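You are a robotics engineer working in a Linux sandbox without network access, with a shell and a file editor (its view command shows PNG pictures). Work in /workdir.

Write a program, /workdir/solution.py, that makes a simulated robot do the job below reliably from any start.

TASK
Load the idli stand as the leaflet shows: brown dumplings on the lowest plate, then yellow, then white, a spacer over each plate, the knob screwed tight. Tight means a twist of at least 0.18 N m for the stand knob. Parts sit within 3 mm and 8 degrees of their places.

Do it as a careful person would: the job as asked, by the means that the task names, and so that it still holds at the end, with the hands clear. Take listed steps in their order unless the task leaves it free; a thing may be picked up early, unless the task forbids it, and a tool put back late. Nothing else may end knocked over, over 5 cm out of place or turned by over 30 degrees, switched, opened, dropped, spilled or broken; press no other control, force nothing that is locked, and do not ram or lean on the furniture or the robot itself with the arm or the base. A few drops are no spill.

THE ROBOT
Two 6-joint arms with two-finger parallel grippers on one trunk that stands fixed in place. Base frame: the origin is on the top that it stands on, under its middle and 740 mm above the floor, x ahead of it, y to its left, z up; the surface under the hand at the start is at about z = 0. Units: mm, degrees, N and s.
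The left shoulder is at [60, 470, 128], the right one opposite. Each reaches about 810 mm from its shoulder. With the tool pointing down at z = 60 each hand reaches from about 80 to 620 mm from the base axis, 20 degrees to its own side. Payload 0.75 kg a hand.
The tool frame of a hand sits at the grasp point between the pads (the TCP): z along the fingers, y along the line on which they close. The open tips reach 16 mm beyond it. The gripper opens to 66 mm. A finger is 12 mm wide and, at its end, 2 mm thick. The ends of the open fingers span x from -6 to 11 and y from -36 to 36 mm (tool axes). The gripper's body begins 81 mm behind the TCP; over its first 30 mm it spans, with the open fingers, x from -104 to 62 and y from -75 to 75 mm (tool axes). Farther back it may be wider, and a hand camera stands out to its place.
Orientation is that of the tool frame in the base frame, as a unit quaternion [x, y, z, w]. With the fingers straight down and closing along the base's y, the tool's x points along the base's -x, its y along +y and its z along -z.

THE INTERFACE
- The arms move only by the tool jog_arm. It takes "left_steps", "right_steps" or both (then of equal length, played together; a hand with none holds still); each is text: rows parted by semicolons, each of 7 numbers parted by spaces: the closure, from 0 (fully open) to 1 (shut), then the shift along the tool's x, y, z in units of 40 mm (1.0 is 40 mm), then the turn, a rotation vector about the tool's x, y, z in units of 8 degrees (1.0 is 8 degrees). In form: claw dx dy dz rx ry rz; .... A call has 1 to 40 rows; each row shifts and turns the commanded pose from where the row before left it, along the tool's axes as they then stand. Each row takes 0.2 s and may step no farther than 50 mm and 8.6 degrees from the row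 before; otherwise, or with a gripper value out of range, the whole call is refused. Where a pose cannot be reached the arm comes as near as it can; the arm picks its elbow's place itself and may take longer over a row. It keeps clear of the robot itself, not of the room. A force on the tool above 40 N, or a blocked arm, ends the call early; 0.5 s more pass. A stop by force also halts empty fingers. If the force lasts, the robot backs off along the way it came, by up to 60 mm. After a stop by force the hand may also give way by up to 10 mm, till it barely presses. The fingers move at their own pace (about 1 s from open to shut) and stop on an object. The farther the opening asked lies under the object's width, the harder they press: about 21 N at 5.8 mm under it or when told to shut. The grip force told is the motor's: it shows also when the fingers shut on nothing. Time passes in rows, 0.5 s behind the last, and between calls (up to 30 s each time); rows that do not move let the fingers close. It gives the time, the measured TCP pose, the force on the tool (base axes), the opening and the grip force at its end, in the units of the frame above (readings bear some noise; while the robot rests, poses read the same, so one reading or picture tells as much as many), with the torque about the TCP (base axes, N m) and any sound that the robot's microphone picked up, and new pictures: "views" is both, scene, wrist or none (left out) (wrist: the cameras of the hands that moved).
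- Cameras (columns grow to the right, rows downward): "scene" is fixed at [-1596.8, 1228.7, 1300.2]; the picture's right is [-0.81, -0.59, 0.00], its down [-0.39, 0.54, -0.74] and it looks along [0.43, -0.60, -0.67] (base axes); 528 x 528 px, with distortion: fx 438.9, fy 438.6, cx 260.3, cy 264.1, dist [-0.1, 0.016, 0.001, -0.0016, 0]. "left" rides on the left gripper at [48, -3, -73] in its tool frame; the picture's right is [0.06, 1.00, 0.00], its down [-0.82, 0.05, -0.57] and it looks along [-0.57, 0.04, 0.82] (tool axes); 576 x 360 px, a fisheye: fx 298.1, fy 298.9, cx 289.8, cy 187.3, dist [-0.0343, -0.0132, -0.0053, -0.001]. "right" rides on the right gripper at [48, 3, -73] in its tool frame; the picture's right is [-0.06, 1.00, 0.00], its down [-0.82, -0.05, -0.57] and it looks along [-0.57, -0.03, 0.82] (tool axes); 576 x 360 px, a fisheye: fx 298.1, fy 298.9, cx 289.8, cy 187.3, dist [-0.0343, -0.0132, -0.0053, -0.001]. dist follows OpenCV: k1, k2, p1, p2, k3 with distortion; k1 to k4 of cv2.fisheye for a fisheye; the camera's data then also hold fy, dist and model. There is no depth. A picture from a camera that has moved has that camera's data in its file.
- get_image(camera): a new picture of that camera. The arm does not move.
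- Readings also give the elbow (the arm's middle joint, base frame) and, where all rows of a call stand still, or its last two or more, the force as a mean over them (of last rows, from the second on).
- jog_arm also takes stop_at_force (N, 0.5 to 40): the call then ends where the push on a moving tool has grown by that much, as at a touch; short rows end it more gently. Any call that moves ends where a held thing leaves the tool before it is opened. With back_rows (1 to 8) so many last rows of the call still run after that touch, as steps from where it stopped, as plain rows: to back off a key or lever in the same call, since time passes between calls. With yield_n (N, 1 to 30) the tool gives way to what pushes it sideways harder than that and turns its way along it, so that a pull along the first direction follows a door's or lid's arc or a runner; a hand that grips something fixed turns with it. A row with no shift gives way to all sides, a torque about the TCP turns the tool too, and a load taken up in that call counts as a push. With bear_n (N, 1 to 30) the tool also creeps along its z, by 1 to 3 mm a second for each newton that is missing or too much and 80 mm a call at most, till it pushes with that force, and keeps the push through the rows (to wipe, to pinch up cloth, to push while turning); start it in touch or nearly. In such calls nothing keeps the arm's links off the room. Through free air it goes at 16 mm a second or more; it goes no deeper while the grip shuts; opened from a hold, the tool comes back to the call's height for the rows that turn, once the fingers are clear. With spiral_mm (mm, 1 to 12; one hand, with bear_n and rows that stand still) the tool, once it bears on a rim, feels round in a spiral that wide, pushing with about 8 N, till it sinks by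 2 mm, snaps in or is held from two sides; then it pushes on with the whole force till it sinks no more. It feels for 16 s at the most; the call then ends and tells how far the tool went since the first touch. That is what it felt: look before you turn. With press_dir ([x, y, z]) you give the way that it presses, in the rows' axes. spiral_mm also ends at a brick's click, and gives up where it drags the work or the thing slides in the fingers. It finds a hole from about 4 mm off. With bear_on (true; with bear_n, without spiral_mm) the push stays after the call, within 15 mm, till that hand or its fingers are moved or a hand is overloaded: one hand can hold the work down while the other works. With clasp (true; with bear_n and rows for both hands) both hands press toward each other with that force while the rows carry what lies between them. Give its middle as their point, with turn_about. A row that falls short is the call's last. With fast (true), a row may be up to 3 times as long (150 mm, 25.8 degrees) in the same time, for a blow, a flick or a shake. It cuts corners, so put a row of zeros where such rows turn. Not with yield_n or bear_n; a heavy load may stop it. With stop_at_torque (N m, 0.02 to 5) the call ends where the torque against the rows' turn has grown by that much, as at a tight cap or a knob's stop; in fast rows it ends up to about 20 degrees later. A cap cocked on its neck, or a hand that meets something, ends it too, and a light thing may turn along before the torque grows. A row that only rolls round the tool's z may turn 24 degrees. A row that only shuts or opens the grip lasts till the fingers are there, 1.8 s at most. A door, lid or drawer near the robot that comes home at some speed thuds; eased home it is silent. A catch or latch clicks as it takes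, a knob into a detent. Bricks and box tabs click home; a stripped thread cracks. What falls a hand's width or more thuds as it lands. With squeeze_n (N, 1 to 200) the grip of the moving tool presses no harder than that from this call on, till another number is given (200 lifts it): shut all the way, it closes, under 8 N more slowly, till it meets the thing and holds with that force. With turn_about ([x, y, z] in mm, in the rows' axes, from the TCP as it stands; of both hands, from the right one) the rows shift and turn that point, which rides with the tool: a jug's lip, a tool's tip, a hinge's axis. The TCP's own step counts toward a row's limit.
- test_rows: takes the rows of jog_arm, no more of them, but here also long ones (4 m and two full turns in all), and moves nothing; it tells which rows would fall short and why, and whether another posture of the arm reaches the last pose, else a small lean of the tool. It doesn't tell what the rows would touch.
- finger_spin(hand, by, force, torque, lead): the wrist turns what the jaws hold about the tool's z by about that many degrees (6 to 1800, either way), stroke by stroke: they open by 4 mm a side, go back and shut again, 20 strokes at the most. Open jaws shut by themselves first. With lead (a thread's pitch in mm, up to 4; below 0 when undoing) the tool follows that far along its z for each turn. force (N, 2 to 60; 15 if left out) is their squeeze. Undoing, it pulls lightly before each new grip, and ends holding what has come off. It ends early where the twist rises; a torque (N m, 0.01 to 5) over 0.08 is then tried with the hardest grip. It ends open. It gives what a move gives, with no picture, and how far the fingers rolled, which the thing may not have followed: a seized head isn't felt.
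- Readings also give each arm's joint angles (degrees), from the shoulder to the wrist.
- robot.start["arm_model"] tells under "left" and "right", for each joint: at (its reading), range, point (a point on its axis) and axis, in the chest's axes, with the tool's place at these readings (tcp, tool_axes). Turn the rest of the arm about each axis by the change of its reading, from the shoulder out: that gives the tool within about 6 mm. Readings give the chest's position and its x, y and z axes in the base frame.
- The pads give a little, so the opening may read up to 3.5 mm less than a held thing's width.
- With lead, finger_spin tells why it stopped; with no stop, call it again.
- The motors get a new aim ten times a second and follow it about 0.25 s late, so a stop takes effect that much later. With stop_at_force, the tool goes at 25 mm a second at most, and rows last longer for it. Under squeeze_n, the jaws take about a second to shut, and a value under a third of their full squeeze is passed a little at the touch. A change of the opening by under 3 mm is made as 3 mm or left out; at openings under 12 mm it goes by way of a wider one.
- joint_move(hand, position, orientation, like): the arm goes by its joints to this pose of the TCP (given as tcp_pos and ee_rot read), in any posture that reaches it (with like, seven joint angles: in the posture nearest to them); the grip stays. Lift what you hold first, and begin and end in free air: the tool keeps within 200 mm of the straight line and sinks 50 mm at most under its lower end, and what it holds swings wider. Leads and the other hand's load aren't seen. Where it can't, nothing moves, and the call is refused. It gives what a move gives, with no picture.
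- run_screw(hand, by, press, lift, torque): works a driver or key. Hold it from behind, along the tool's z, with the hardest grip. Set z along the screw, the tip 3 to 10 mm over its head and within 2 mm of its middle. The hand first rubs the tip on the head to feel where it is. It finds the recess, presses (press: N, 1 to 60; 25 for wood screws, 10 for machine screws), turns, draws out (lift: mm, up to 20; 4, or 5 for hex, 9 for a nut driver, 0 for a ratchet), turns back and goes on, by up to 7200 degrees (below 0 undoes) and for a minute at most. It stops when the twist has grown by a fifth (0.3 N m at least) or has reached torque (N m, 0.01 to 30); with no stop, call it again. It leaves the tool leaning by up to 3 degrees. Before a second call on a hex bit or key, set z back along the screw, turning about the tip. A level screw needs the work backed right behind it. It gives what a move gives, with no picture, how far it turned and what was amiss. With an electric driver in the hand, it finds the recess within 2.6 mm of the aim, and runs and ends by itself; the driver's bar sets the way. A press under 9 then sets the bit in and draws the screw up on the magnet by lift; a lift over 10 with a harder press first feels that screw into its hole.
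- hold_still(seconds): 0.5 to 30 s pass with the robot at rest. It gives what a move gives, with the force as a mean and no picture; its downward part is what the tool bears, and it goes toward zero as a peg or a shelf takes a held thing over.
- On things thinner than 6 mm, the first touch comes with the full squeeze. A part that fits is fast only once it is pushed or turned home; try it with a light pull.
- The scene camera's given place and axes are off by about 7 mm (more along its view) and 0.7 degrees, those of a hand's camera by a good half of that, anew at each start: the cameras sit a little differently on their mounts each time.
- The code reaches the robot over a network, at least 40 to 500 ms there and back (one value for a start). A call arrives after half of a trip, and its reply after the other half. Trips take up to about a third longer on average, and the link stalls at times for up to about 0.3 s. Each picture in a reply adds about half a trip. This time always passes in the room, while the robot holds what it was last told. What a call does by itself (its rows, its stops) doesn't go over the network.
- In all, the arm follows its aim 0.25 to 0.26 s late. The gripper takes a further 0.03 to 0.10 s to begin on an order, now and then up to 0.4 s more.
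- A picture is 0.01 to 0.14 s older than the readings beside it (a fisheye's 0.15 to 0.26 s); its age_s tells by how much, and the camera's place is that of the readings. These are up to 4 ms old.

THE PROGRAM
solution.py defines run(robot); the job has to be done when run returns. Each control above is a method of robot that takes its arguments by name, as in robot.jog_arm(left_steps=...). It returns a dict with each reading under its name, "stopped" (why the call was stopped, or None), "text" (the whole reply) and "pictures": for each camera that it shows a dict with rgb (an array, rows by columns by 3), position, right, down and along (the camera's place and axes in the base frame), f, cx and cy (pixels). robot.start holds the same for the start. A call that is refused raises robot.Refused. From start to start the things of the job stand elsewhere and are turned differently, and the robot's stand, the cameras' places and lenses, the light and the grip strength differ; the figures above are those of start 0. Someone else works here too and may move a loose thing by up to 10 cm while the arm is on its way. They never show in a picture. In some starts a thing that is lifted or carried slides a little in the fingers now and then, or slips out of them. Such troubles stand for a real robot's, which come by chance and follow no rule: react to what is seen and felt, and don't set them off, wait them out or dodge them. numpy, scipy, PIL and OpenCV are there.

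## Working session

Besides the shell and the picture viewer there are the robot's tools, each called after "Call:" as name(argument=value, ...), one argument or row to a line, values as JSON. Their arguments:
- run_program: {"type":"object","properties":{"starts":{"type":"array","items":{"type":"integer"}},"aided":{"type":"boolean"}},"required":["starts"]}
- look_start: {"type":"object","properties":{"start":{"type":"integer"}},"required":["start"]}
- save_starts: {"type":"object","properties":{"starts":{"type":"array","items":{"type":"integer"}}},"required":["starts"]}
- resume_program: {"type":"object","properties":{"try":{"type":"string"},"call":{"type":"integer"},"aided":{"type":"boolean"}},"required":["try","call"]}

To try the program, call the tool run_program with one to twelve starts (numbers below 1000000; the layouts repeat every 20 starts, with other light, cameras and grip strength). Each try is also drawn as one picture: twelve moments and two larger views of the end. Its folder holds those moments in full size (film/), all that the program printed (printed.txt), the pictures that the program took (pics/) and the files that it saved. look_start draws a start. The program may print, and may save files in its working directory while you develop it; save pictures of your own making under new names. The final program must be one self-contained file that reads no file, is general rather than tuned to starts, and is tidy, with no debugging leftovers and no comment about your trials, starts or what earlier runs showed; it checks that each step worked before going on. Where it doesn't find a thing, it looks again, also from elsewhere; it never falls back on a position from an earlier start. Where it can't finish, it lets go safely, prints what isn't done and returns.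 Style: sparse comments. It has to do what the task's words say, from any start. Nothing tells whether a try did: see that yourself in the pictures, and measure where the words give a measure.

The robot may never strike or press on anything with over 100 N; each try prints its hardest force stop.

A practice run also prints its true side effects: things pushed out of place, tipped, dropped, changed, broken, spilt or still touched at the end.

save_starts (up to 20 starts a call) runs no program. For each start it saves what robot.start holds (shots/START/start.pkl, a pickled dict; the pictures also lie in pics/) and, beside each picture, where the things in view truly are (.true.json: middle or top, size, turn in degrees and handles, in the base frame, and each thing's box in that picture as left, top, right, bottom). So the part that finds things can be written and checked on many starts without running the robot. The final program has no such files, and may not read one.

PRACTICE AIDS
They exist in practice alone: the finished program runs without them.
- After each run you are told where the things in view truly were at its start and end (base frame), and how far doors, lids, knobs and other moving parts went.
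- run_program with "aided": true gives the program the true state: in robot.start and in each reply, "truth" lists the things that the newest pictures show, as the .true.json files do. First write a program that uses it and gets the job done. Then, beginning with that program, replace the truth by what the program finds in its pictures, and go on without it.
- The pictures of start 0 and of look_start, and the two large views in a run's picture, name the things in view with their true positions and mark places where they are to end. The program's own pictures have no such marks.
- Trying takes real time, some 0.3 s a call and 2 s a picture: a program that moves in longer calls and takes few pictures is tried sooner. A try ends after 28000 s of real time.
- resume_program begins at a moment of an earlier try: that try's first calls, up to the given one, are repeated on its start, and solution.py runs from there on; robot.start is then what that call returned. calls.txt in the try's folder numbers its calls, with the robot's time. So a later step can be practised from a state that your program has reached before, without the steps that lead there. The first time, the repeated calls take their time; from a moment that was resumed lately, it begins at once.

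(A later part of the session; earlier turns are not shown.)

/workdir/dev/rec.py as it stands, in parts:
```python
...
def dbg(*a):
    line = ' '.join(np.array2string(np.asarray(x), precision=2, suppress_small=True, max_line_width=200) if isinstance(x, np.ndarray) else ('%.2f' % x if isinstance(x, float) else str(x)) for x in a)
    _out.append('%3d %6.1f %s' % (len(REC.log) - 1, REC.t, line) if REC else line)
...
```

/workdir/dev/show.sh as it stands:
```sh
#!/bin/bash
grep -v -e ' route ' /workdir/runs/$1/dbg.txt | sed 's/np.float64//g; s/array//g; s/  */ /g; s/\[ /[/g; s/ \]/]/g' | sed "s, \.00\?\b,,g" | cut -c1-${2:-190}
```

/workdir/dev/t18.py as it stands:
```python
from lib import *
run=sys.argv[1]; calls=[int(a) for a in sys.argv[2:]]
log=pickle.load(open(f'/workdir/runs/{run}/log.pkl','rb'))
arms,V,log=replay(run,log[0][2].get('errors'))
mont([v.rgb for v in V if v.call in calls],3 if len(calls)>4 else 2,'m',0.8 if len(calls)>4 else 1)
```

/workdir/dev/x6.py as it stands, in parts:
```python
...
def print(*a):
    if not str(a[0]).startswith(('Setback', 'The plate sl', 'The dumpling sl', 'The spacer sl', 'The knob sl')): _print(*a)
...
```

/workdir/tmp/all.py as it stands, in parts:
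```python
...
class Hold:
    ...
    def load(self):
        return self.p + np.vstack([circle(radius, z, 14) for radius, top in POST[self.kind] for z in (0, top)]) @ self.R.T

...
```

```bash
cd /workdir/dev; cat > t66.py <<'E'
import sys,pickle,numpy as np
r='/workdir/runs/'+sys.argv[1]
log=pickle.load(open(r+'/log.pkl','rb')); last=None
for i,(n,kw,d) in enumerate(log):
    if d.get('truth') and d.get('pictures'):
        P={int(round((t['centre'][2]-34)/50)):t for t in d['truth'] if 'plate' in t['name'] and abs((t['centre'][2]-34+25)%50-25)<4 and t['centre'][2]>30}
        s=' '.join('%d:(%.1f %.1f y%d t%d)'%(k,*t['centre'][:2],t['yaw'],t['tilt']) for k,t in sorted(P.items()))
        if s!=last: print(i,n,kw,s)
        last=s
E
python3 t66.py 041_start226 | head -80; ./show.sh 041_start226 170 | awk '$1>540 && $1<706' | grep -v settled
```

```text
0 start {} 
105 get_image {'camera': 'left'} 0:(285.0 -33.0 y0 t0)
140 get_image {'camera': 'right'} 0:(285.0 -33.0 y0 t1)
164 get_image {'camera': 'right'} 0:(285.0 -33.0 y0 t0)
250 get_image {'camera': 'right'} 0:(284.0 -34.0 y0 t0)
283 get_image {'camera': 'left'} 0:(285.0 -34.0 y0 t0)
291 get_image {'camera': 'right'} 0:(285.0 -34.0 y0 t0) 1:(285.0 -34.0 y-60 t0)
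316 get_image {'camera': 'right'} 0:(285.0 -34.0 y0 t0) 1:(285.0 -33.0 y-59 t3)
335 get_image {'camera': 'right'} 0:(285.0 -34.0 y0 t0) 1:(285.0 -34.0 y-60 t0)
366 get_image {'camera': 'right'} 0:(285.0 -34.0 y0 t0) 1:(285.0 -33.0 y-57 t0)
386 get_image {'camera': 'right'} 0:(285.0 -34.0 y0 t0) 1:(285.0 -33.0 y-56 t0)
429 get_image {'camera': 'right'} 0:(285.0 -33.0 y0 t0) 1:(285.0 -33.0 y-56 t0)
473 get_image {'camera': 'right'} 0:(285.0 -33.0 y0 t0) 1:(285.0 -33.0 y-56 t0) 2:(285.0 -33.0 y4 t0)
499 get_image {'camera': 'right'} 0:(285.0 -33.0 y0 t0) 1:(285.0 -33.0 y-56 t0) 2:(285.0 -33.0 y3 t2)
512 get_image {'camera': 'right'} 0:(285.0 -33.0 y0 t0) 1:(285.0 -33.0 y-56 t0) 2:(285.0 -33.0 y4 t0)
548 get_image {'camera': 'right'} 0:(285.0 -33.0 y0 t0) 1:(285.0 -33.0 y-56 t0) 2:(285.0 -33.0 y9 t0)
560 get_image {'camera': 'right'} 0:(285.0 -33.0 y0 t0) 1:(285.0 -33.0 y-56 t0) 2:(285.0 -33.0 y13 t0)
568 get_image {'camera': 'right'} 0:(285.0 -33.0 y0 t0) 1:(285.0 -33.0 y-56 t0) 2:(285.0 -33.0 y14 t0)
591 get_image {'camera': 'right'} 0:(285.0 -33.0 y0 t0) 1:(285.0 -33.0 y-56 t0) 2:(285.0 -33.0 y15 t0)
629 get_image {'camera': 'right'} 0:(285.0 -33.0 y0 t0) 1:(285.0 -32.0 y-56 t0) 2:(285.0 -32.0 y15 t0)
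677 get_image {'camera': 'right'} 0:(285.0 -33.0 y0 t0) 1:(286.0 -32.0 y-56 t0) 2:(285.0 -32.0 y15 t0)
778 get_image {'camera': 'right'} 0:(284.0 -33.0 y-21 t0) 1:(285.0 -32.0 y-77 t0) 2:(285.0 -32.0 y-7 t0)
820 get_image {'camera': 'right'} 0:(284.0 -33.0 y-22 t0) 1:(285.0 -32.0 y-78 t0) 2:(284.0 -32.0 y-8 t0)
544 786.5 leave dumpling [-0.34 0.26 -0.76] miss [-0.3 0.29 -0.77] T(-1.1 -0.7 1.3 t3)
548 790.7 sight right plate [0.7 0.68 0.] 0.60 0.89 98.85 11 0.77 T(-1.1 0.5 0.0 y0 t0)
548 790.7 refind dumpling [-0.31 -2.71 0.] 0.73 1.00 T(-0.5 0.3 0.5 t0)
548 790.7 RESULT white [-0.31 -2.71 0.] white off 0.3 -2.7 z 141 tilt 0
552 796.4 shut 32.90 [0.38 1.08 0.48]
556 801.0 leave dumpling [-0.21 -0.09 4.54] miss [-0.17 -0.07 0.54] T(-1.7 0.6 -0.0 t1)
560 805.2 sight right plate [0.16 0.73 0.] 0.58 0.89 102.67 11 1.14 T(-1.1 -0.2 0.0 y0 t0)
560 805.2 refind dumpling [-0.07 2.99 0.] 0.71 1.00 T(0.1 -0.4 0.8 t0)
560 805.2 RESULT white [-0.07 2.99 0.] white off 1.2 3.0 z 141 tilt 0
562 809.4 shut 32.40 [-1.91 -0.25 -3.06]
564 812.3 leave dumpling [-0.18 0.57 0.8] miss [-0.18 0.55 -0.] T(-1.9 0.2 -0.0 t1)
568 816.5 sight right plate [-0.15 -0.59 0.] 0.59 0.85 104.12 10 0.90 T(-1.0 0.4 0.0 y-0 t0)
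568 816.5 refind dumpling [-0.88 1.25 0.] 0.71 1.00 T(-0.7 -0.1 0.6 t0)
568 816.5 RESULT white [-0.88 1.25 0.] white off -0.6 0.7 z 141 tilt 0
568 816.5 SNAP 568 14
568 816.5 choose right dumpling 15.95 15.70 40.00 85.00 0
573 824.8 refind dumpling [-0.36 -0.53 0.] 0.81 1.00 T(0.3 0.4 0.3 t0)
577 831.1 shut 33.10 [0.45 -0.07 0.4]
580 833.9 inhand dumpling [-0.59 0.01 -1.14] [0. 0. 0.] 0.68 0.68 T(-0.1 0.6 -0.9 t0)
584 840.0 inhand dumpling [-0.76 0.26 -0.23] [0. -0. 0.] 0.43 0.43 T(-0.3 0.2 -1.2 t0)
584 840.0 sight right plate [-0.89 0.63 0.] 0.51 0.67 104.15 6 0.79 T(-0.4 -0.1 0.0 y-0 t0)
587 843.9 leave dumpling [-0.24 0.44 0.73] miss [-0.24 0.4 -0.] T(0.1 0.2 -1.2 t3)
591 848.1 sight right plate [-0.39 0.49 0.] 0.74 0.87 105.09 10 1.20 T(0.1 -0.6 0.0 y-0 t0)
591 848.1 refind dumpling [-0.8 0.12 0.] 0.63 1.00 T(0.2 -0.1 1.6 t0)
591 848.1 RESULT white [-0.8 0.12 0.] white off -0.6 0.6 z 142 tilt 0
591 848.1 SNAP 591 15
595 852.4 sight right plate [0.36 -0.19 0.] 0.74 1.00 105.02 12 0.72 T(-0.1 -0.4 0.0 y0 t0)
597 853.8 sight left plate [-0.54 0.66 0.] 0.62 1.00 104.89 11 -0.40 T(0.4 -1.1 0.0 y0 t0)
597 853.8 inspect [-0. -0. 0.] 0.58 1.00 white off -1.0 -1.0 z 142 tilt 0
597 853.8 inspect [-1.21 1.76 0.] 0.62 1.00 white off -0.4 1.4 z 142 tilt 0
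597 853.8 inspect [-0.53 0.47 0.] 0.86 1.00 white off -0.6 0.6 z 142 tilt 0
597 853.8 choose right spacer 13.58 15.90 70.00 65.00 33
601 859.5 refind spacer [0. -0. 0.] 0.92 1.00 T(-0.0 -0.1 0.0 t0)
605 864.6 shut 16.80 [-0. 1.16 0.99]
608 867.4 inhand spacer [-0.72 0.44 -1.49] [0. 0.79 0.] 0.78 0.78 T(0.2 0.3 -1.4 t0)
612 873.6 inhand spacer [-0.38 0.01 -0.11] [0. -1.07 0.] 0.75 0.75 T(0.3 0.7 -1.1 t1)
614 875.0 sight left plate [-1. 1.19 0.] 0.61 1.00 104.84 11 -0.83 T(0.7 -1.7 0.0 y0 t0)
621 882.6 probe 14 [0.5 0.77 7.47] 182.60 T(0.3 0.6 -0.6 t2) T(-0.1 -0.4 0.0 t0)
622 883.9 probe 19 [-0.15 -0.16 3.11] 173.24 T(0.0 0.6 -0.2 t7) T(-0.1 -0.4 0.0 t0)
623 885.3 down [-0.22 -0.21 6.27]
624 886.6 down [-0.05 0.23 4.85]
625 887.8 leave spacer [0.15 1.29 1.35] miss [0.07 0.96 6.18] T(-0.3 0.4 -0.4 t4)
629 892.0 on rod spacer [0.16 1.58 -1.25] 0.66 1.00 1.05 [0. 0.27 -0.89] T(-0.3 -1.0 1.2 t0)
629 892.0 SNAP 629 16
633 896.9 sight right plate [0.02 0.31 0.] 0.69 1.00 104.93 12 0.87 T(-0.1 0.2 0.0 y0 t0)
635 898.4 sight left plate [-0.85 0.9 0.] 0.64 1.00 104.86 11 -0.94 T(0.6 -0.7 0.0 y0 t0)
635 898.4 inspect [-0.32 -0.93 0.] 0.47 1.00 white off -1.0 -3.0 z 142 tilt 0
635 898.4 inspect [-0.87 2.17 0.] 0.60 1.00 white off -0.4 1.4 z 142 tilt 0
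635 898.4 inspect [0.05 1.46 0.] 0.85 1.00 white off -0.6 0.6 z 142 tilt 0
635 898.4 choose right dumpling 14.59 14.60 -5.00 -5.00 -5
639 904.2 sight right plate [0.57 -0.3 0.] 0.67 0.85 104.67 11 0.72 T(-0.7 0.4 0.0 y0 t0)
639 904.2 refind dumpling [-0.5 1.53 0.] 0.75 1.00 T(-0.7 -0.1 1.5 t0)
639 904.2 RESULT white [-0.5 1.53 0.] white off -0.4 1.4 z 142 tilt 0
643 909.8 sight right plate [-0.49 0.46 0.] 0.76 1.00 105.02 12 0.86 T(-0.2 0.1 0.0 y0 t0)
645 911.2 sight left plate [-0.98 0.82 0.] 0.64 1.00 104.81 11 -0.85 T(0.6 -0.8 0.0 y0 t0)
645 911.2 choose right knob 15.22 15.95 -40.00 65.00 0
649 919.2 refind knob [1. 0.19 0.] 0.69 1.00 T(-1.2 -0.3 0.5 t0)
653 924.6 shut 29.90 [-0.45 0.12 -1.16]
656 927.3 inhand knob [0.98 0.34 -0.69] [-0. 4. 0.78] 0.87 0.87 T(-0.1 0.5 -0.8 t0)
660 937.7 inhand knob [-0.03 0.35 -0.2] [-0.05 -0.09 -0.73] 0.82 0.82 T(-0.4 0.4 -0.7 t4)
662 939.2 sight left plate [-1.12 1.03 0.] 0.63 1.00 104.76 12 -0.61 T(0.8 -1.0 0.0 y0 t0)
669 946.8 probe 14 [-0.34 -0.54 3.62] 178.72 T(0.1 0.6 -1.2 t0) T(-0.2 0.1 0.0 t0)
670 950.8 leave knob [0.94 0.25 0.5] miss [-0.44 -0.54 2.32] T(-1.0 1.2 -0.9 t0)
672 953.5 SNAP 672 17
677 963.8 sight right plate [0.05 0.08 0.] 0.67 1.00 104.77 12 0.67 T(-0.2 -0.0 0.0 y0 t0)
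681 971.5 on rod knob [-0.73 -0.74 0.6] 0.72 1.00 -3.19 [0. 0.02 -0.09] T(0.5 0.7 -1.1 t0)
686 976.4 friction 0.07
693 983.8 knob grip 28.80 [0.78 -0.27 0.8] [280.78 -31.99 188.89]
695 987.9 stroke 0.02 [0.29 -1.37 2.98]
696 990.8 stroke 0.02 [0.19 -1.37 2.79]
697 993.6 stroke 0.08 [0.29 -1.47 2.49]
```

```bash
cd /workdir/dev; cat > t67.py <<'E'
import sys,pickle,numpy as np,glob,os
w=lambda a:(a+60)%120-60
for r in sorted(glob.glob('/workdir/runs/0[34][0-9]*')):
    if not os.path.exists(r+'/log.pkl') or not os.path.exists(r+'/dbg.txt'): continue
    L=open(r+'/dbg.txt').read().split('\n')
    st=[int(l.split()[0]) for l in L if ' stroke ' in l]; c0=min(st) if st else 1e9
    log=pickle.load(open(r+'/log.pkl','rb')); last={}
    for i,(n,kw,d) in enumerate(log):
        if i<c0 and d.get('truth') and d.get('pictures'):
            P={int(round((t['centre'][2]-34)/50)):t for t in d['truth'] if 'plate' in t['name'] and abs((t['centre'][2]-34+25)%50-25)<2 and t['centre'][2]>30}
            for k,t in P.items():
                if k in last and abs(w(t['yaw']-last[k][1]))>=3:
                    print(r[-12:],'plate',k,'calls',last[k][0],i,'turn',w(t['yaw']-last[k][1]))
                    for l in L:
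                        if l and l.split()[0].isdigit() and last[k][0]<int(l.split()[0])<=i and any(x in l for x in('leave','shut','RESULT','HALT','probe')): print('      ',' '.join(l.split())[:150])
                last[k]=(i,t['yaw'])
E
python3 t67.py | head -150; grep -n "def tr" -A22 rec.py
```

```text
030_start101 plate 1 calls 325 330 turn 3.0
       326 509.6 leave dumpling [ 0.02 -0.05 2.37] miss [-0.09 0.01 -0. ] T(-0.9 -0.5 -0.2 t1)
       330 514.0 RESULT yellow [-0.16 -1.18 0. ] yello off -0.1 -1.0 z 91 tilt 0
030_start107 plate 1 calls 294 303 turn 3.0
       299 452.8 leave dumpling [0.11 0.14 1.36] miss [ 0.13 0.09 -0. ] T(-0.9 -2.2 -1.0 t0)
       303 457.2 RESULT yellow [ 0.05 -1.88 0. ] yello off -0.7 -2.4 z 92 tilt 0
031_start101 plate 1 calls 368 373 turn 3.0
       369 576.3 leave dumpling [ 0.61 -0.42 1.89] miss [ 0.61 -0.2 0. ] T(1.2 -0.6 -0.7 t0)
       373 580.8 RESULT yellow [ 2.06 -0.46 0. ] yello off 1.8 -1.3 z 92 tilt 0
031_start105 plate 1 calls 330 336 turn -5.0
       332 550.6 leave dumpling [-0.23 -0.25 0.34] miss [-0.22 -0.14 0. ] T(-0.5 -0.4 -0.9 t0)
       336 555.2 RESULT yellow [-1.98 -0.56 0. ] yello off -0.8 -0.3 z 92 tilt 0
031_start112 plate 1 calls 371 381 turn 3.0
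       374 514.5 shut 33.30 [-0.5 -0.11 -0.95]
       377 518.0 leave dumpling [ 0.02 -0.45 1.09] miss [ 0.02 -0.46 0. ] T(0.0 1.2 -0.1 t1)
       381 522.2 RESULT yellow [0.28 0.11 0. ] yello off 0.4 0.0 z 90 tilt 3
032_start106 plate 0 calls 141 151 turn 3.0
       144 195.0 shut 32.60 [-0.1 -0.23 -0.37]
       147 199.0 leave dumpling [ 0.35 -0.39 0.84] miss [ 0.27 -0.43 0. ] T(-0.5 0.4 -0.1 t2)
       151 203.0 RESULT brown [1.02 0.41 0. ] brown off 1.1 1.1 z 40 tilt 3
032_start106 plate 1 calls 348 354 turn -3.0
       350 477.2 leave dumpling [-0.49 -0.33 -0.33] miss [-0.4 -0.04 -0.35] T(-0.0 -0.8 1.4 t0)
       354 481.1 RESULT yellow [-0.59 -0.22 0. ] yello off -1.0 -1.0 z 92 tilt 0
032_start111 plate 1 calls 364 374 turn 3.0
       370 550.0 leave dumpling [0.68 0.32 0.17] miss [0.62 0.25 0. ] T(0.1 -1.1 -0.7 t0)
       374 554.3 RESULT yellow [ 1.51 -1.14 0. ] yello off 1.2 -1.2 z 91 tilt 0
032_start111 plate 2 calls 518 527 turn 3.0
       523 752.0 leave dumpling [-0.45 -0.04 -0.12] miss [-0.4 -0.01 -0.11] T(-2.0 -0.2 0.4 t0)
       527 756.3 RESULT white [-2.9 -0.54 0. ] white off -2.9 0.1 z 140 tilt 3
033_start114 plate 0 calls 179 187 turn -3.0
       183 348.3 leave dumpling [ 0.63 -0.14 2.93] miss [ 0.57 -0.2 -0. ] T(-1.3 0.5 -2.8 t1)
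       187 353.6 RESULT brown [-1.22 0.34 0. ] brown off -1.1 -0.1 z 42 tilt 0
033_start114 plate 1 calls 287 296 turn 3.0
       292 542.8 leave dumpling [-0.13 0.04 -0.48] miss [-0.19 -0.08 -0.49] T(-1.1 0.1 2.0 t2)
       296 548.1 RESULT yellow [-1.42 -1.61 0. ] yello off -1.7 -1.0 z 90 tilt 2
034_start115 plate 0 calls 515 523 turn -3.0
       520 959.5 shut 32.60 [-1.14 -0.83 0.21]
034_start115 plate 0 calls 535 546 turn -4.0
       538 989.5 shut 31.40 [-0.15 -1.62 -2.1 ]
       542 995.5 leave dumpling [ 0.24 -0.5 1.46] miss [ 0.25 -0.62 0. ] T(-1.5 0.4 -0.7 t1)
       546 1000.5 RESULT brown [-1.98 -1.26 0. ] brown off -2.5 -1.7 z 40 tilt 2
034_start115 plate 0 calls 1070 1082 turn -3.0
       1074 1900.7 probe 14 [0.89 0.93 3.23] 176.86 T(-0.6 -1.0 0.6 t0) T(1.3 -0.0 0.0 t0)
       1075 1905.0 leave knob [-0.2 -1.88 -0.19] miss [0.39 1.92 3.34] T(-0.2 -0.2 0.7 t1)
034_start115 plate 2 calls 1070 1082 turn -3.0
       1074 1900.7 probe 14 [0.89 0.93 3.23] 176.86 T(-0.6 -1.0 0.6 t0) T(1.3 -0.0 0.0 t0)
       1075 1905.0 leave knob [-0.2 -1.88 -0.19] miss [0.39 1.92 3.34] T(-0.2 -0.2 0.7 t1)
034_start117 plate 0 calls 202 229 turn 38.0
       214 330.1 probe 14 [-0.06 0.76 -2.45] 171.06 T(-0.9 -1.2 0.9 y-0 t0) T(-1.0 -0.3 0.0 t0)
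       221 338.8 leave plate [ 0.93 -1.71 1.34] miss [ 0.64 -1.43 7.13] T(0.2 -0.7 0.7 y0 t1)
034_start117 plate 1 calls 499 507 turn 4.0
       503 722.4 leave dumpling [0.01 0.49 0.35] miss [ 0.08 0.47 -0. ] T(1.1 -0.9 -1.0 t2)
       507 726.4 RESULT yellow [ 2.88 -0.18 0. ] yello off 2.2 -0.8 z 92 tilt 0
034_start119 plate 0 calls 114 136 turn 3.0
       118 186.7 shut 18.10 [-0.55 0.31 0.71]
       128 201.1 leave plate [ 0.05 -0.68 0.29] miss [-0.13 -0.28 7.25] T(0.5 1.0 -0.3 y1 t1)
036_start128 plate 1 calls 436 446 turn -3.0
       442 668.8 leave dumpling [0.17 0.32 0.01] miss [ 0.16 0.26 -0. ] T(0.1 0.6 -0.9 t2)
       446 673.0 RESULT yellow [1.26 1.85 0. ] yello off 1.6 1.8 z 92 tilt 0
041_start226 plate 1 calls 359 366 turn 3.0
       362 545.2 leave dumpling [0.48 0.65 0.76] miss [ 0.41 0.57 -0. ] T(0.7 -0.2 -1.4 t2)
       366 549.4 RESULT yellow [2.5 0.72 0. ] yello off 2.4 0.3 z 92 tilt 0
041_start226 plate 2 calls 540 548 turn 5.0
       544 786.5 leave dumpling [-0.34 0.26 -0.76] miss [-0.3 0.29 -0.77] T(-1.1 -0.7 1.3 t3)
       548 790.7 RESULT white [-0.31 -2.71 0. ] white off 0.3 -2.7 z 141 tilt 0
041_start226 plate 2 calls 548 560 turn 4.0
       552 796.4 shut 32.90 [0.38 1.08 0.48]
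       556 801.0 leave dumpling [-0.21 -0.09 4.54] miss [-0.17 -0.07 0.54] T(-1.7 0.6 -0.0 t1)
       560 805.2 RESULT white [-0.07 2.99 0. ] white off 1.2 3.0 z 141 tilt 0
041_start228 plate 0 calls 161 175 turn 5.0
       168 239.9 shut 31.70 [0.94 0.64 0.37]
       171 243.6 leave dumpling [ 0.01 -0.07 2.06] miss [-0.05 0.03 0. ] T(2.1 1.4 0.4 t1)
       175 247.9 RESULT brown [ 1.27 -1.56 0. ] brown off 0.8 -1.7 z 42 tilt 0
041_start230 plate 1 calls 312 321 turn 4.0
       317 546.8 leave dumpling [ 0.52 0.13 -0.68] miss [ 0.53 0.16 -0.68] T(-0.6 -0.6 -0.3 t2)
       321 551.8 RESULT yellow [-0.11 -1.66 0. ] yello off 0.1 -1.9 z 90 tilt 3
041_start231 plate 0 calls 863 876 turn -8.0
       868 1365.0 probe 14 [0.36 0.37 1.95] 176.98 T(-0.2 0.5 0.5 t0) T(0.2 0.9 0.0 t0)
       869 1369.2 leave knob [ 0.39 -1.19 -0.54] miss [-0.91 -1.95 1.35] T(-1.1 1.3 0.1 t0)
041_start231 plate 2 calls 863 876 turn -8.0
       868 1365.0 probe 14 [0.36 0.37 1.95] 176.98 T(-0.2 0.5 0.5 t0) T(0.2 0.9 0.0 t0)
       869 1369.2 leave knob [ 0.39 -1.19 -0.54] miss [-0.91 -1.95 1.35] T(-1.1 1.3 0.1 t0)
041_start231 plate 1 calls 863 876 turn -8.0
       868 1365.0 probe 14 [0.36 0.37 1.95] 176.98 T(-0.2 0.5 0.5 t0) T(0.2 0.9 0.0 t0)
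       869 1369.2 leave knob [ 0.39 -1.19 -0.54] miss [-0.91 -1.95 1.35] T(-1.1 1.3 0.1 t0)
43:def tr(thing):
44-    T = [t for t in REC.truth or [] if _kind(t) == thing.kind]
45-    c = thing.at([0, 0, _MID[thing.kind]])
46-    if not T: return 'T?'
47-    t = min(T, key=lambda t: norm(_mine(t) - c)); e = _mine(t) - c
48-    yaw = ' y%.0f' % wrap(t['yaw'] + 90 - thing.yaw + np.degrees(np.angle(_G[0])), 120) if thing.kind == 'plate' else ''
49-    return 'T(%.1f %.1f %.1f%s t%d)' % (*e, yaw, t['tilt']) if norm(e) < 130 else 'T?'
50-def seated(d, plate):
51-    try:
52-        T = REC.truth
53-        D = min((t for t in T if 'dumpl' in t['name']), key=lambda t: norm(np.array(t['centre']) - d.p - [0, 0, 19]))
54-        P = min((t for t in T if 'plate' in t['name']), key=lambda t: norm(np.array(t['centre']) - plate.p - [0, 0, 14]))
55-        W = np.array(P['centre']) + WELLS @ turn(2, np.radians(P['yaw'] + 90)).T
56-        e = min((np.array(D['centre']) - w for w in W), key=norm)
57-        return '%s off %.1f %.1f z %d tilt %d' % (D['name'][:5], e[0], e[1], D['centre'][2], D['tilt'])
58-    except Exception: return '?'
59-_snaps = {}
60-def _plain(t): return t and dict(vars(t))
61-def _thing(d):
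62-    if not d: return None
63-    t = Thing(d['kind'], d['p']); vars(t).update(d); return t
64-def snap(job):
65-    if job.left.hold or job.right.hold or not job.places: return
```

```bash
cd /workdir; cat src/f_plan.py
```

```text
# ---------------------------------------------------------------- paths

def box(xs, ys, zs, spacing=14.0):
    """Points on the faces of a box."""
    axes = [np.linspace(a, b, int(np.ceil((b - a) / spacing)) + 1) for a, b in (xs, ys, zs)]
    points = np.stack(np.meshgrid(*axes), -1).reshape(-1, 3)
    return points[((points == points.min(0)) | (points == points.max(0))).any(1)]


BODY = np.vstack([box((-22, 22), (-75, 75), (-105, -81)), box((-35, 32), (-36, 36), (-135, -95), 24),
                  box((42, 62), (-12, 12), (-83, -63)), box((-104, -36), (-21, 21), (-150, -102), 17),
                  box((-32, 32), (-42, 42), (-235, -150), 32)])
JAW = np.vstack([box(xs, ys, (z, z), 12) for z, xs, ys in [
    (16, (-3, 8), (0, 2)), (6, (-6, 10), (1, 7)), (-6, (-10, 13), (2, 13)), (-18, (-14, 16), (3, 19)),
    (-30, (-18, 19), (4, 24)), (-43, (-23, 27), (5, 29)), (-56, (-28, 27), (6, 30)), (-70, (-22, 22), (5, 32))]])
RIGHT_WALL, FAR_WALL = -595.0, 640.0
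PLUMB = np.array([1, 1, 1, 1, 0])
HAND_BALLS = np.array([(0, 0, -10), (0, 0, -90), (-70, 0, -125), (0, 0, -160)], float)
BALL_RADII = np.array([48, 82, 48, 58] + [50] * 7)


def hand_points(opening, load=None):
    jaw = JAW + [0, opening / 2, 0]
    return np.vstack([BODY, jaw, jaw * [1, -1, 1]] + ([] if load is None else [load]))


def balls(arm, q):
    """Middles of the balls that cover the hand and the forearm."""
    p, R, elbow, wrist = forward(arm.side, np.atleast_2d(q))
    forearm = wrist[:, None] + np.linspace(0, 1, 7)[:, None] * (elbow - wrist)[:, None]
    return np.concatenate([p[:, None] + HAND_BALLS @ np.swapaxes(R, 1, 2), forearm], 1)


class Room:
    """What a hand must keep clear of: upright posts (x, y, radius, top), the leaning leaflet, the walls and the other arm."""

    def __init__(self, posts, leaflet, other):
        self.posts, self.leaflet = np.array(posts, float).reshape(-1, 4), leaflet
        self.other = balls(other, other.q)

    def clearance(self, arm, q, hand, floor=0.0):
        q = np.atleast_2d(q)
        p, R = arm.pose(q)
        elbow, wrist = forward(arm.side, q)[2:]
        forearm = wrist[:, None] + np.linspace(0, 1, 16)[:, None] * (elbow - wrist)[:, None] - 50 * UP
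        x, y, z = np.moveaxis(np.concatenate([p[:, None] + hand @ np.swapaxes(R, 1, 2), forearm], 1), -1, 0).astype(np.float32)
        leaflet = np.maximum(0.93 * (self.leaflet + 0.38 * z - x), np.maximum(z - 270, np.abs(y) - 330))
        apart = norm(balls(arm, q)[:, :, None] - self.other, axis=-1) - BALL_RADII - BALL_RADII[:, None]
        upper_arm = SHOULDER[arm.side][1] + (300 * np.sin(q[:, 1] - 0.2) - 20) * np.sin(q[:, 0]) - 45 * np.cos(q[:, 0])
        walls = np.min([y.min(1) - RIGHT_WALL, 2 * (upper_arm - RIGHT_WALL), FAR_WALL - x.max(1)], 0)
        gap = np.min([(z - floor).min(1), leaflet.min(1), walls, apart.min((1, 2)), 8 * joint_room(q) + 11], 0)
        lowest = z.min(1)
        for px, py, radius, top in self.posts:
            near = (lowest < top + 40) & (np.hypot(p[:, 0] - px, p[:, 1] - py) < radius + (160 if top < 60 else 500))
            if near.any():
                gap[near] = np.minimum(gap[near], np.maximum(np.hypot(x[near] - px, y[near] - py) - radius, z[near] - top).min(1))
        for barred in arm.barred:
            gap = np.minimum(gap, np.degrees(np.abs(q - barred)[:, :5].max(1)))
        return np.minimum(gap, 40)

    def route(self, arm, start, goal, hand, margin=13.0):
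        """Stances from start to goal that keep the margin, or near the ends as much of it as these have."""
        ends = self.clearance(arm, arm.joints([start, goal]), hand)
        scale = np.array([1, 1, 1.2, 2, 2])
        dice = np.random.default_rng(1)

        def free(a, b):
            q = arm.line(a, b)
            if np.abs(np.diff(q, axis=0)).max() > 0.25:
                return False
            p = np.linspace(a, b, len(q))[:, :3]
            need = np.minimum(margin, np.minimum(*(gap + 0.08 * norm(p - end[:3], axis=1) for gap, end in zip(ends, (start, goal)))) - 2)
            need = np.maximum(need, np.minimum(ends[0] - 2 + 0.5 * norm(p - start[:3], axis=1), min(3, ends[1] - 2)))
            return all((self.clearance(arm, q[k::3], hand) >= need[k::3]).all() for k in range(min(3, len(q))))

        def shortened(path):
            done = [0]
            while done[-1] < len(path) - 1:
                done.append(next(k for k in range(len(path) - 1, done[-1], -1) if k == done[-1] + 1 or free(path[done[-1]], path[k])))
            return [path[k] for k in done]

        if ends[1] < -2:
            return None
        options = [[start, goal]]
        for z in (max(start[2], goal[2]), 95, 130, 170, 215, 245):
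            up, down = (np.r_[s[:2], max(s[2], z), s[3:]] for s in (start, goal))
            options += [[start, up, goal], [start, down, goal], [start, up, down, goal], [start, up * PLUMB, down * PLUMB, goal]]
        for a in range(0, 360, 45):
            options += [[start, end + np.r_[90 * level(a), 0, 0], goal] for end in (start, goal)]
        for path in sorted(options, key=lambda s: norm(np.diff(s, axis=0) * scale, axis=1).sum()):
            if all(free(a, b) for a, b in zip(path, path[1:])):
                return [s for k, s in enumerate(path) if k == 0 or norm(s - path[k - 1]) > 0.1]
        trees = [[start]], [[goal]]
        for count in range(900):
            grown, other = trees[count % 2], trees[1 - count % 2]
            aim = start + dice.uniform(-0.2, 1.2) * (goal - start) + dice.normal(size=5) * [90, 90, 45, 30, 7] + [0, 0, 35, 0, 0]
            branch = min(grown, key=lambda path: norm((path[-1] - aim) * scale))
            aim = branch[-1] + (aim - branch[-1]) * min(1, dice.uniform(25, 90) / norm((aim - branch[-1]) * scale))
            if free(branch[-1], aim):
                grown.append(branch + [aim])
                meet = min(other, key=lambda path: norm((path[-1] - aim) * scale))
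                if free(aim, meet[-1]):
                    path = grown[-1] + meet[::-1]
                    return shortened(path[::-1] if count % 2 else path)
        return None
```

```bash
cd /workdir/dev; python3 t18.py 041_start226 820 826 831 835 838 846 849 853; python3 - <<'E'
import pickle
log=pickle.load(open('/workdir/runs/041_start226/log.pkl','rb'))
print([i for i,(n,kw,d) in enumerate(log) if d.get('pictures') and 810<i<860])
E
cat t21.py; cat t37.py; cat lib.py
```

```text
[820, 822, 826, 831, 834, 837, 847, 850, 853, 856, 859]
from lib import *
def load(run):
    log=pickle.load(open(f'/workdir/runs/{run}/log.pkl','rb')); return replay(run,log[0][2].get('errors'))
if __name__=='__main__':
  arms,V,log=load('016_start0')
  ims=[]
  for v in V[8:16]:
    D=dumplings_in(v,4.); print(v.call,[(np.round(d.p[:2]).astype(int).tolist(),round(float(d.score),2),round(float(d.seen),2)) for d in D])
    a=v.rgb.copy()
    for d in D: cv2.circle(a,tuple(v.project(d.p+15*UP).astype(int)),3,(255,0,0),-1)
    ims.append(a)
  mont(ims[:6],3,'m',0.8)
  a=arms['right']
  for i in range(168,186):
    n,kw,d=log[i]
    if 'right_tcp_pos' in d and n=='jog_arm': a.note(d); print(i,d['t'],a.pose()[0],d['right_ft_force'],a.width,kw['right_steps'].count(';')+1)
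from t21 import *
import base64
def job_from(run,call=None):
    S=pickle.load(open(f'/workdir/runs/{run}/snaps.pkl','rb')); call=call or max(S)
    s=pickle.loads(S[call]); log=pickle.load(open(f'/workdir/runs/{run}/log.pkl','rb'))
    job=Job(FakeRobot(log[0][2])); vars(job).update(s['state'])
    def th(d):
        t=Thing(d['kind'],d['p']); vars(t).update(d); return t
    job.loose,job.stack,job.places=([th(d) for d in s[k]] for k in ('loose','stack','places'))
    for a in (job.left,job.right):
        vars(a).update(s['arms'][a.side]); a.q=a.goal
    return job,sorted(S)
if __name__=='__main__':
  for run in ('030_start100','030_start101','030_start102','030_start107'):
    job,calls=job_from(run)
    job,_=job_from(run,calls[min(len(calls)-1,1)])
    job.stack=job.stack[:1]
    for p in (job.stack[0].p.copy(),(280,-20,0),(300,-80,0),(380,-120,0)):
      job.stack[0].p[:]=p
      out=[]
      for arm in (job.left,job.right):
        o=job.other(arm); o.q=o.joints(PARK[o.side])
        st=job.viewpoint(arm,job.top.p,0,22,480); q=arm.joints(st)
        out.append((st.round(),np.degrees(q[:3]).round(),round(job.room(arm).clearance(arm,arm.joints(PARK[arm.side]),hand_points(66))[0])))
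      job.left.q=job.left.joints(out[0][0])
      dbg=lambda *a: print(*a)
      print(run,np.round(p),out,job.best_yaw())
import sys, glob, pickle, os
import numpy as np, cv2
np.set_printoptions(precision=2, suppress=True, linewidth=170)
_src = ''.join(open(f).read() for f in sorted(glob.glob('/workdir/src/*.py')))
open('/workdir/tmp/all.py', 'w').write(_src)
def dbg(*a): pass
tr = seated = lambda *a: ''
exec(compile(_src, '/workdir/tmp/all.py', 'exec'))
class FakeRobot:
    def __init__(s, start): s.start = start
def replay(run, cals=None):
    """-> arms, [(call index, View, truth)]"""
    log = pickle.load(open(f'/workdir/runs/{run}/log.pkl', 'rb'))
    arms = {n: Arm(FakeRobot(log[0][2]), n) for n in ('left', 'right')}; out = []; truth = None
    if cals:
        for n in arms: arms[n].errors = cals[n].copy()
    for i, (n, kw, d) in enumerate(log):
        truth = d.get('truth') or truth
        if 'left_tcp_pos' in d:
            for a in arms.values(): a.note(d)
        for c, p in (d.get('pictures') or {}).items():
            if c != 'scene' and n != 'start':
                v = View(arms[c], p); v.rgb = p['rgb']; v.call = i; v.truth = truth; v.pic = p; out.append(v)
    return arms, out, log
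def crop(v, P, half, scale, draw=()):
    c = np.round(v.project(P)).astype(int) if len(P) == 3 else np.array(P, int)
    M = np.array([[scale, 0, (half - c[0] + .5) * scale - .5], [0, scale, (half - c[1] + .5) * scale - .5]], float)
    im = cv2.warpAffine(v.rgb, M, (int(2 * half * scale),) * 2, flags=cv2.INTER_CUBIC)
    for k, pts in enumerate(draw):
        pts = np.atleast_2d(pts); uv = v.project(pts) if pts.shape[1] == 3 else pts
        for u in uv @ M[:, :2].T + M[:, 2]: cv2.circle(im, (int(u[0] * 8), int(u[1] * 8)), 8, [(255, 0, 0), (0, 255, 255), (255, 0, 255), (0, 0, 255)][k % 4], -1, cv2.LINE_AA, 3)
    return im
def mont(ims, cols, name='m', scale=1):
    ims = list(ims)
    while len(ims) % cols: ims.append(np.zeros_like(ims[0]))
    im = np.vstack([np.hstack(ims[i:i + cols]) for i in range(0, len(ims), cols)])
    if scale != 1: im = cv2.resize(im, None, fx=scale, fy=scale, interpolation=cv2.INTER_AREA)
    cv2.imwrite(f'/workdir/tmp/{name}.png', im[:, :, ::-1])
def circ(c, r, n=24):
    a = np.linspace(0, 2 * np.pi, n, endpoint=False); return np.array(c, float) + r * np.c_[np.cos(a), np.sin(a), 0 * a]
import json
def truth0(start):
    out={}
    for f in glob.glob(f'/workdir/shots/{start%20}/pics/*.true.json'):
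        d=json.load(open(f))
        for t in (d if isinstance(d,list) else d.get('things',d)): out[(t['name'],tuple(t['centre']))]=t
    return list(out.values())
```

```bash
cd /workdir/dev; python3 t18.py 041_start226 820 826 831 834 837 847
```

```text
(no output)
```

View /workdir/tmp/m.png

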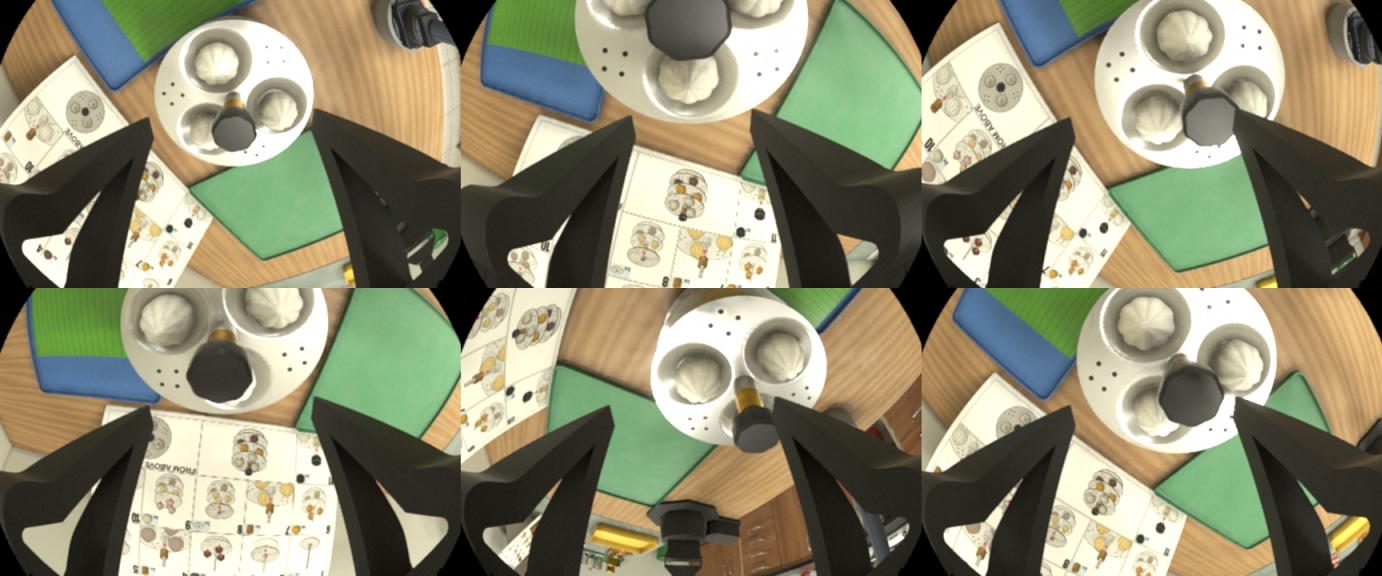

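```bash
cd /workdir; cat src/c_view.py; cd dev; cat > t68.py <<'E'
import sys,pickle,numpy as np,glob,os
w=lambda a:(a+60)%120-60
for r in sorted(glob.glob('/workdir/runs/0*')):
    if not os.path.exists(r+'/log.pkl'): continue
    try: log=pickle.load(open(r+'/log.pkl','rb'))
    except Exception: continue
    last=None
    for i,e in enumerate(log):
        if len(e)!=3: break
        n,kw,d=e
        if d.get('truth') and d.get('pictures'):
            P=[t for t in d['truth'] if 'plate' in t['name'] and abs(t['centre'][2]-34)<2]
            if P:
                t=P[0]
                if last and np.hypot(*np.subtract(t['centre'],last[1]['centre'])[:2])>8: print(r[-12:],last[0],i,last[1]['centre'],t['centre'],w(t['yaw']-last[1]['yaw']))
                last=(i,t)
E
python3 t68.py
```

```text
# ---------------------------------------------------------------- pictures

def slab(*corners):
    return np.array([(x, y, z) for x, ys, z in corners for y in ys], float)


FINGERTIP = slab((7.8, (0.4, 1.6), 16), (-2.5, (0.4, 1.6), 16), (12.1, (2.9, 12.5), -6), (-10, (2.6, 9.4), -6))
FINGER = [slab((7.8, (0.4, 1.6), 16), (-2.5, (0.4, 1.6), 16), (16.4, (5.4, 23.4), -28), (-27, (7.6, 27), -56)),
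          slab((16.4, (5.4, 23.4), -28), (26.1, (7, 30), -45.6), (21.2, (7, 36), -58.7), (-27, (7.6, 27), -56), (-6, (4, 40), -75))]


class View:
    """A hand camera's picture, with the geometry to go between pixels and the base frame."""

    def __init__(self, arm, picture):
        self.arm, self.q, self.width = arm, arm.q, arm.width
        self.given_focal = np.array([picture["f"], picture["fy"]], float)
        self.middle = np.array([picture["cx"], picture["cy"]], float)
        self.dist = np.array(picture["dist"], float)
        axes = Rotation.from_matrix(np.stack([picture["right"], picture["down"], picture["along"]], 1)).as_matrix()
        self.mount_p = arm.read_R.T @ (np.array(picture["position"], float) - arm.read_p)
        self.mount_R = arm.read_R.T @ axes
        r, g, b = cv2.split(np.log(np.asarray(picture["rgb"], np.float32)[..., :3] + 16))
        self.image = cv2.merge([(r + g + b) / 3, r - g, b - g])
        self.update()

    def update(self):
        errors = self.arm.errors
        self.tool_p, self.tool_R = self.arm.pose(self.q)
        self.p = self.tool_p + self.tool_R @ (self.mount_p + errors[25:28])
        self.R = self.tool_R @ rotvec(np.radians(errors[28:31])) @ self.mount_R
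        self.centre, self.focal = self.middle + errors[31:33], self.given_focal * (1 + errors[33] / 100)
        self.__dict__.pop("clear", None)

    def bend(self, angle):
        a = angle * angle
        return 1 + a * (self.dist[0] + a * (self.dist[1] + a * (self.dist[2] + a * self.dist[3])))

    def lens(self, local):
        r = np.hypot(local[..., 0], local[..., 1]) + 1e-9
        angle = np.minimum(np.arctan2(r, local[..., 2]), 1.5)
        return local[..., :2] * (angle * self.bend(angle) / r)[..., None]

    def project(self, points):
        return self.centre + self.focal * self.lens((np.asarray(points, float) - self.p) @ self.R)

    def rays(self, pixels):
        xy = (np.asarray(pixels, float) - self.centre) / self.focal
        r = angle = norm(xy, axis=-1) + 1e-9
        for _ in range(8):
            angle = r / self.bend(angle)
        return np.concatenate([xy * (np.sin(angle) / r)[..., None], np.cos(angle)[..., None]], -1) @ self.R.T

    def on_level(self, pixels, z):
        rays = self.rays(pixels)
        return self.p + rays * ((z - self.p[2]) / np.minimum(rays[..., 2:], -0.02))

    def both_fingers(self, pieces):
        return [(piece + [0, self.width / 2, 0]) * [1, sign, 1] for piece in pieces for sign in (1, -1)]

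    @cached_property
    def clear(self):
        """Where the picture is free of the fingers."""
        clear = np.zeros(self.image.shape[:2], np.uint8)
        cv2.circle(clear, tuple(int(v) for v in self.middle), 286, 1, -1)
        for piece in self.both_fingers(FINGER):
            points = outline(self, Thing("finger", self.tool_p, self.tool_R), [piece], 240)[0]
            cv2.fillPoly(clear, [np.int32(self.project(points).round())], 0)
        return cv2.erode(clear, np.ones((7, 7), np.uint8), borderValue=0).astype(np.float32)

    def pick(self, pixels, image=None):
        """The picture's values at these pixels, and whether each is in free view."""
        flat = np.clip(pixels, -9, 999).astype(np.float32).reshape(-1, 2)
        count = len(flat)
        flat = np.pad(flat, ((0, -count % 256), (0, 0))).reshape(-1, 256, 2)
        image = self.image if image is None else image
        values = cv2.remap(image, flat, None, cv2.INTER_LINEAR, borderMode=cv2.BORDER_REPLICATE)
        seen = cv2.remap(self.clear, flat, None, cv2.INTER_LINEAR) > 0.99
        shape = pixels.shape[:-1]
        return values.reshape(flat.size // 2, -1)[:count].reshape(shape + (-1,)), seen.ravel()[:count].reshape(shape)

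    def sample(self, points):
        return self.pick(self.project(points))

    def edges(self, blur):
        """The colour gradient's structure tensor: xx - yy, 2 xy and xx + yy."""
        smooth = cv2.GaussianBlur(self.image, (0, 0), blur) * np.float32([1.0, 1.6, 0.8])
        dx, dy = cv2.Sobel(smooth, -1, 1, 0) * (blur / 8), cv2.Sobel(smooth, -1, 0, 1) * (blur / 8)
        xx, xy, yy = (dx * dx).sum(2), (dx * dy).sum(2), (dy * dy).sum(2)
        return cv2.merge([xx - yy, 2 * xy, xx + yy])

    @cached_property
    def fine_edges(self):
        return self.edges(0.9)

    @cached_property
    def edge_ways(self):
        tensor = cv2.GaussianBlur(self.edges(1.2), (0, 0), 1.2)
        return tensor[..., :2] / (tensor[..., 2:] + 0.03**2)

    @cached_property
    def line_ways(self):
        smooth = cv2.GaussianBlur(self.image[..., 0], (0, 0), 1.1)
        xx, yy, xy = (cv2.Sobel(smooth, -1, i, j) / 4 for i, j in ((2, 0), (0, 2), (1, 1)))
        tensor = cv2.GaussianBlur(cv2.merge([(xx - yy) * (xx + yy), 2 * xy * (xx + yy), xx * xx + yy * yy + 2 * xy * xy]), (0, 0), 1.5)
        return tensor[..., :2] / (tensor[..., 2:] + 0.004**2)

    @cached_property
    def spots(self):
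        """Pixels and strengths of small dark blobs."""
        layers = []
        for blur in (1.0, 1.5, 2.2, 3.3, 5.0):
            smooth = cv2.GaussianBlur(self.image[..., 0], (0, 0), blur)
            xx, yy, xy = (cv2.Sobel(smooth, -1, i, j) / 4 for i, j in ((2, 0), (0, 2), (1, 1)))
            layers.append(((xx + yy) / 2 - np.hypot((xx - yy) / 2, xy)) * blur**2)
        layers = np.array(layers)
        best = layers.max(0)
        v, u = np.nonzero((best == cv2.dilate(best, np.ones((5, 5)))) & (best > 0.04) & (self.clear > 0))
        k = layers[:, v, u].argmax(0)
        top = best[v, u]
        shift = [np.clip((a - b) / (2 * (a + b - 2 * top) - 1e-9), -1, 1)
                 for a, b in ((layers[k, v, u - 1], layers[k, v, u + 1]), (layers[k, v - 1, u], layers[k, v + 1, u]))]
        return np.c_[u + shift[0], v + shift[1]], top
034_start117 202 229 [285.0, 72.0, 35.0] [308.0, -67.0, 34.0] 38.0
041_start233 609 715 [259.0, -12.0, 34.0] [288.0, 2.0, 34.0] -53.0
041_start233 863 867 [289.0, 0.0, 34.0] [289.0, -9.0, 34.0] -7.0
041_start233 1116 1119 [289.0, -9.0, 34.0] [292.0, -19.0, 34.0] -10.0
041_start233 1502 1507 [286.0, -25.0, 34.0] [292.0, -15.0, 34.0] -5.0
041_start233 1582 1585 [292.0, -15.0, 34.0] [283.0, 5.0, 34.0] 15.0
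041_start233 1612 1618 [283.0, 5.0, 34.0] [264.0, 37.0, 34.0] 8.0
041_start233 1627 1640 [263.0, 37.0, 34.0] [211.0, -24.0, 34.0] -19.0
041_start233 1704 1708 [212.0, -22.0, 34.0] [186.0, 12.0, 34.0] -17.0
041_start233 1760 1769 [186.0, 10.0, 34.0] [193.0, 15.0, 34.0] 3.0
041_start233 1775 1778 [193.0, 15.0, 34.0] [161.0, 36.0, 34.0] 16.0
041_start233 1778 1781 [161.0, 36.0, 34.0] [155.0, 43.0, 34.0] 2.0
041_start233 1815 1819 [155.0, 41.0, 34.0] [156.0, 57.0, 34.0] 4.0
041_start233 1874 1878 [157.0, 63.0, 34.0] [164.0, 77.0, 34.0] -5.0
```

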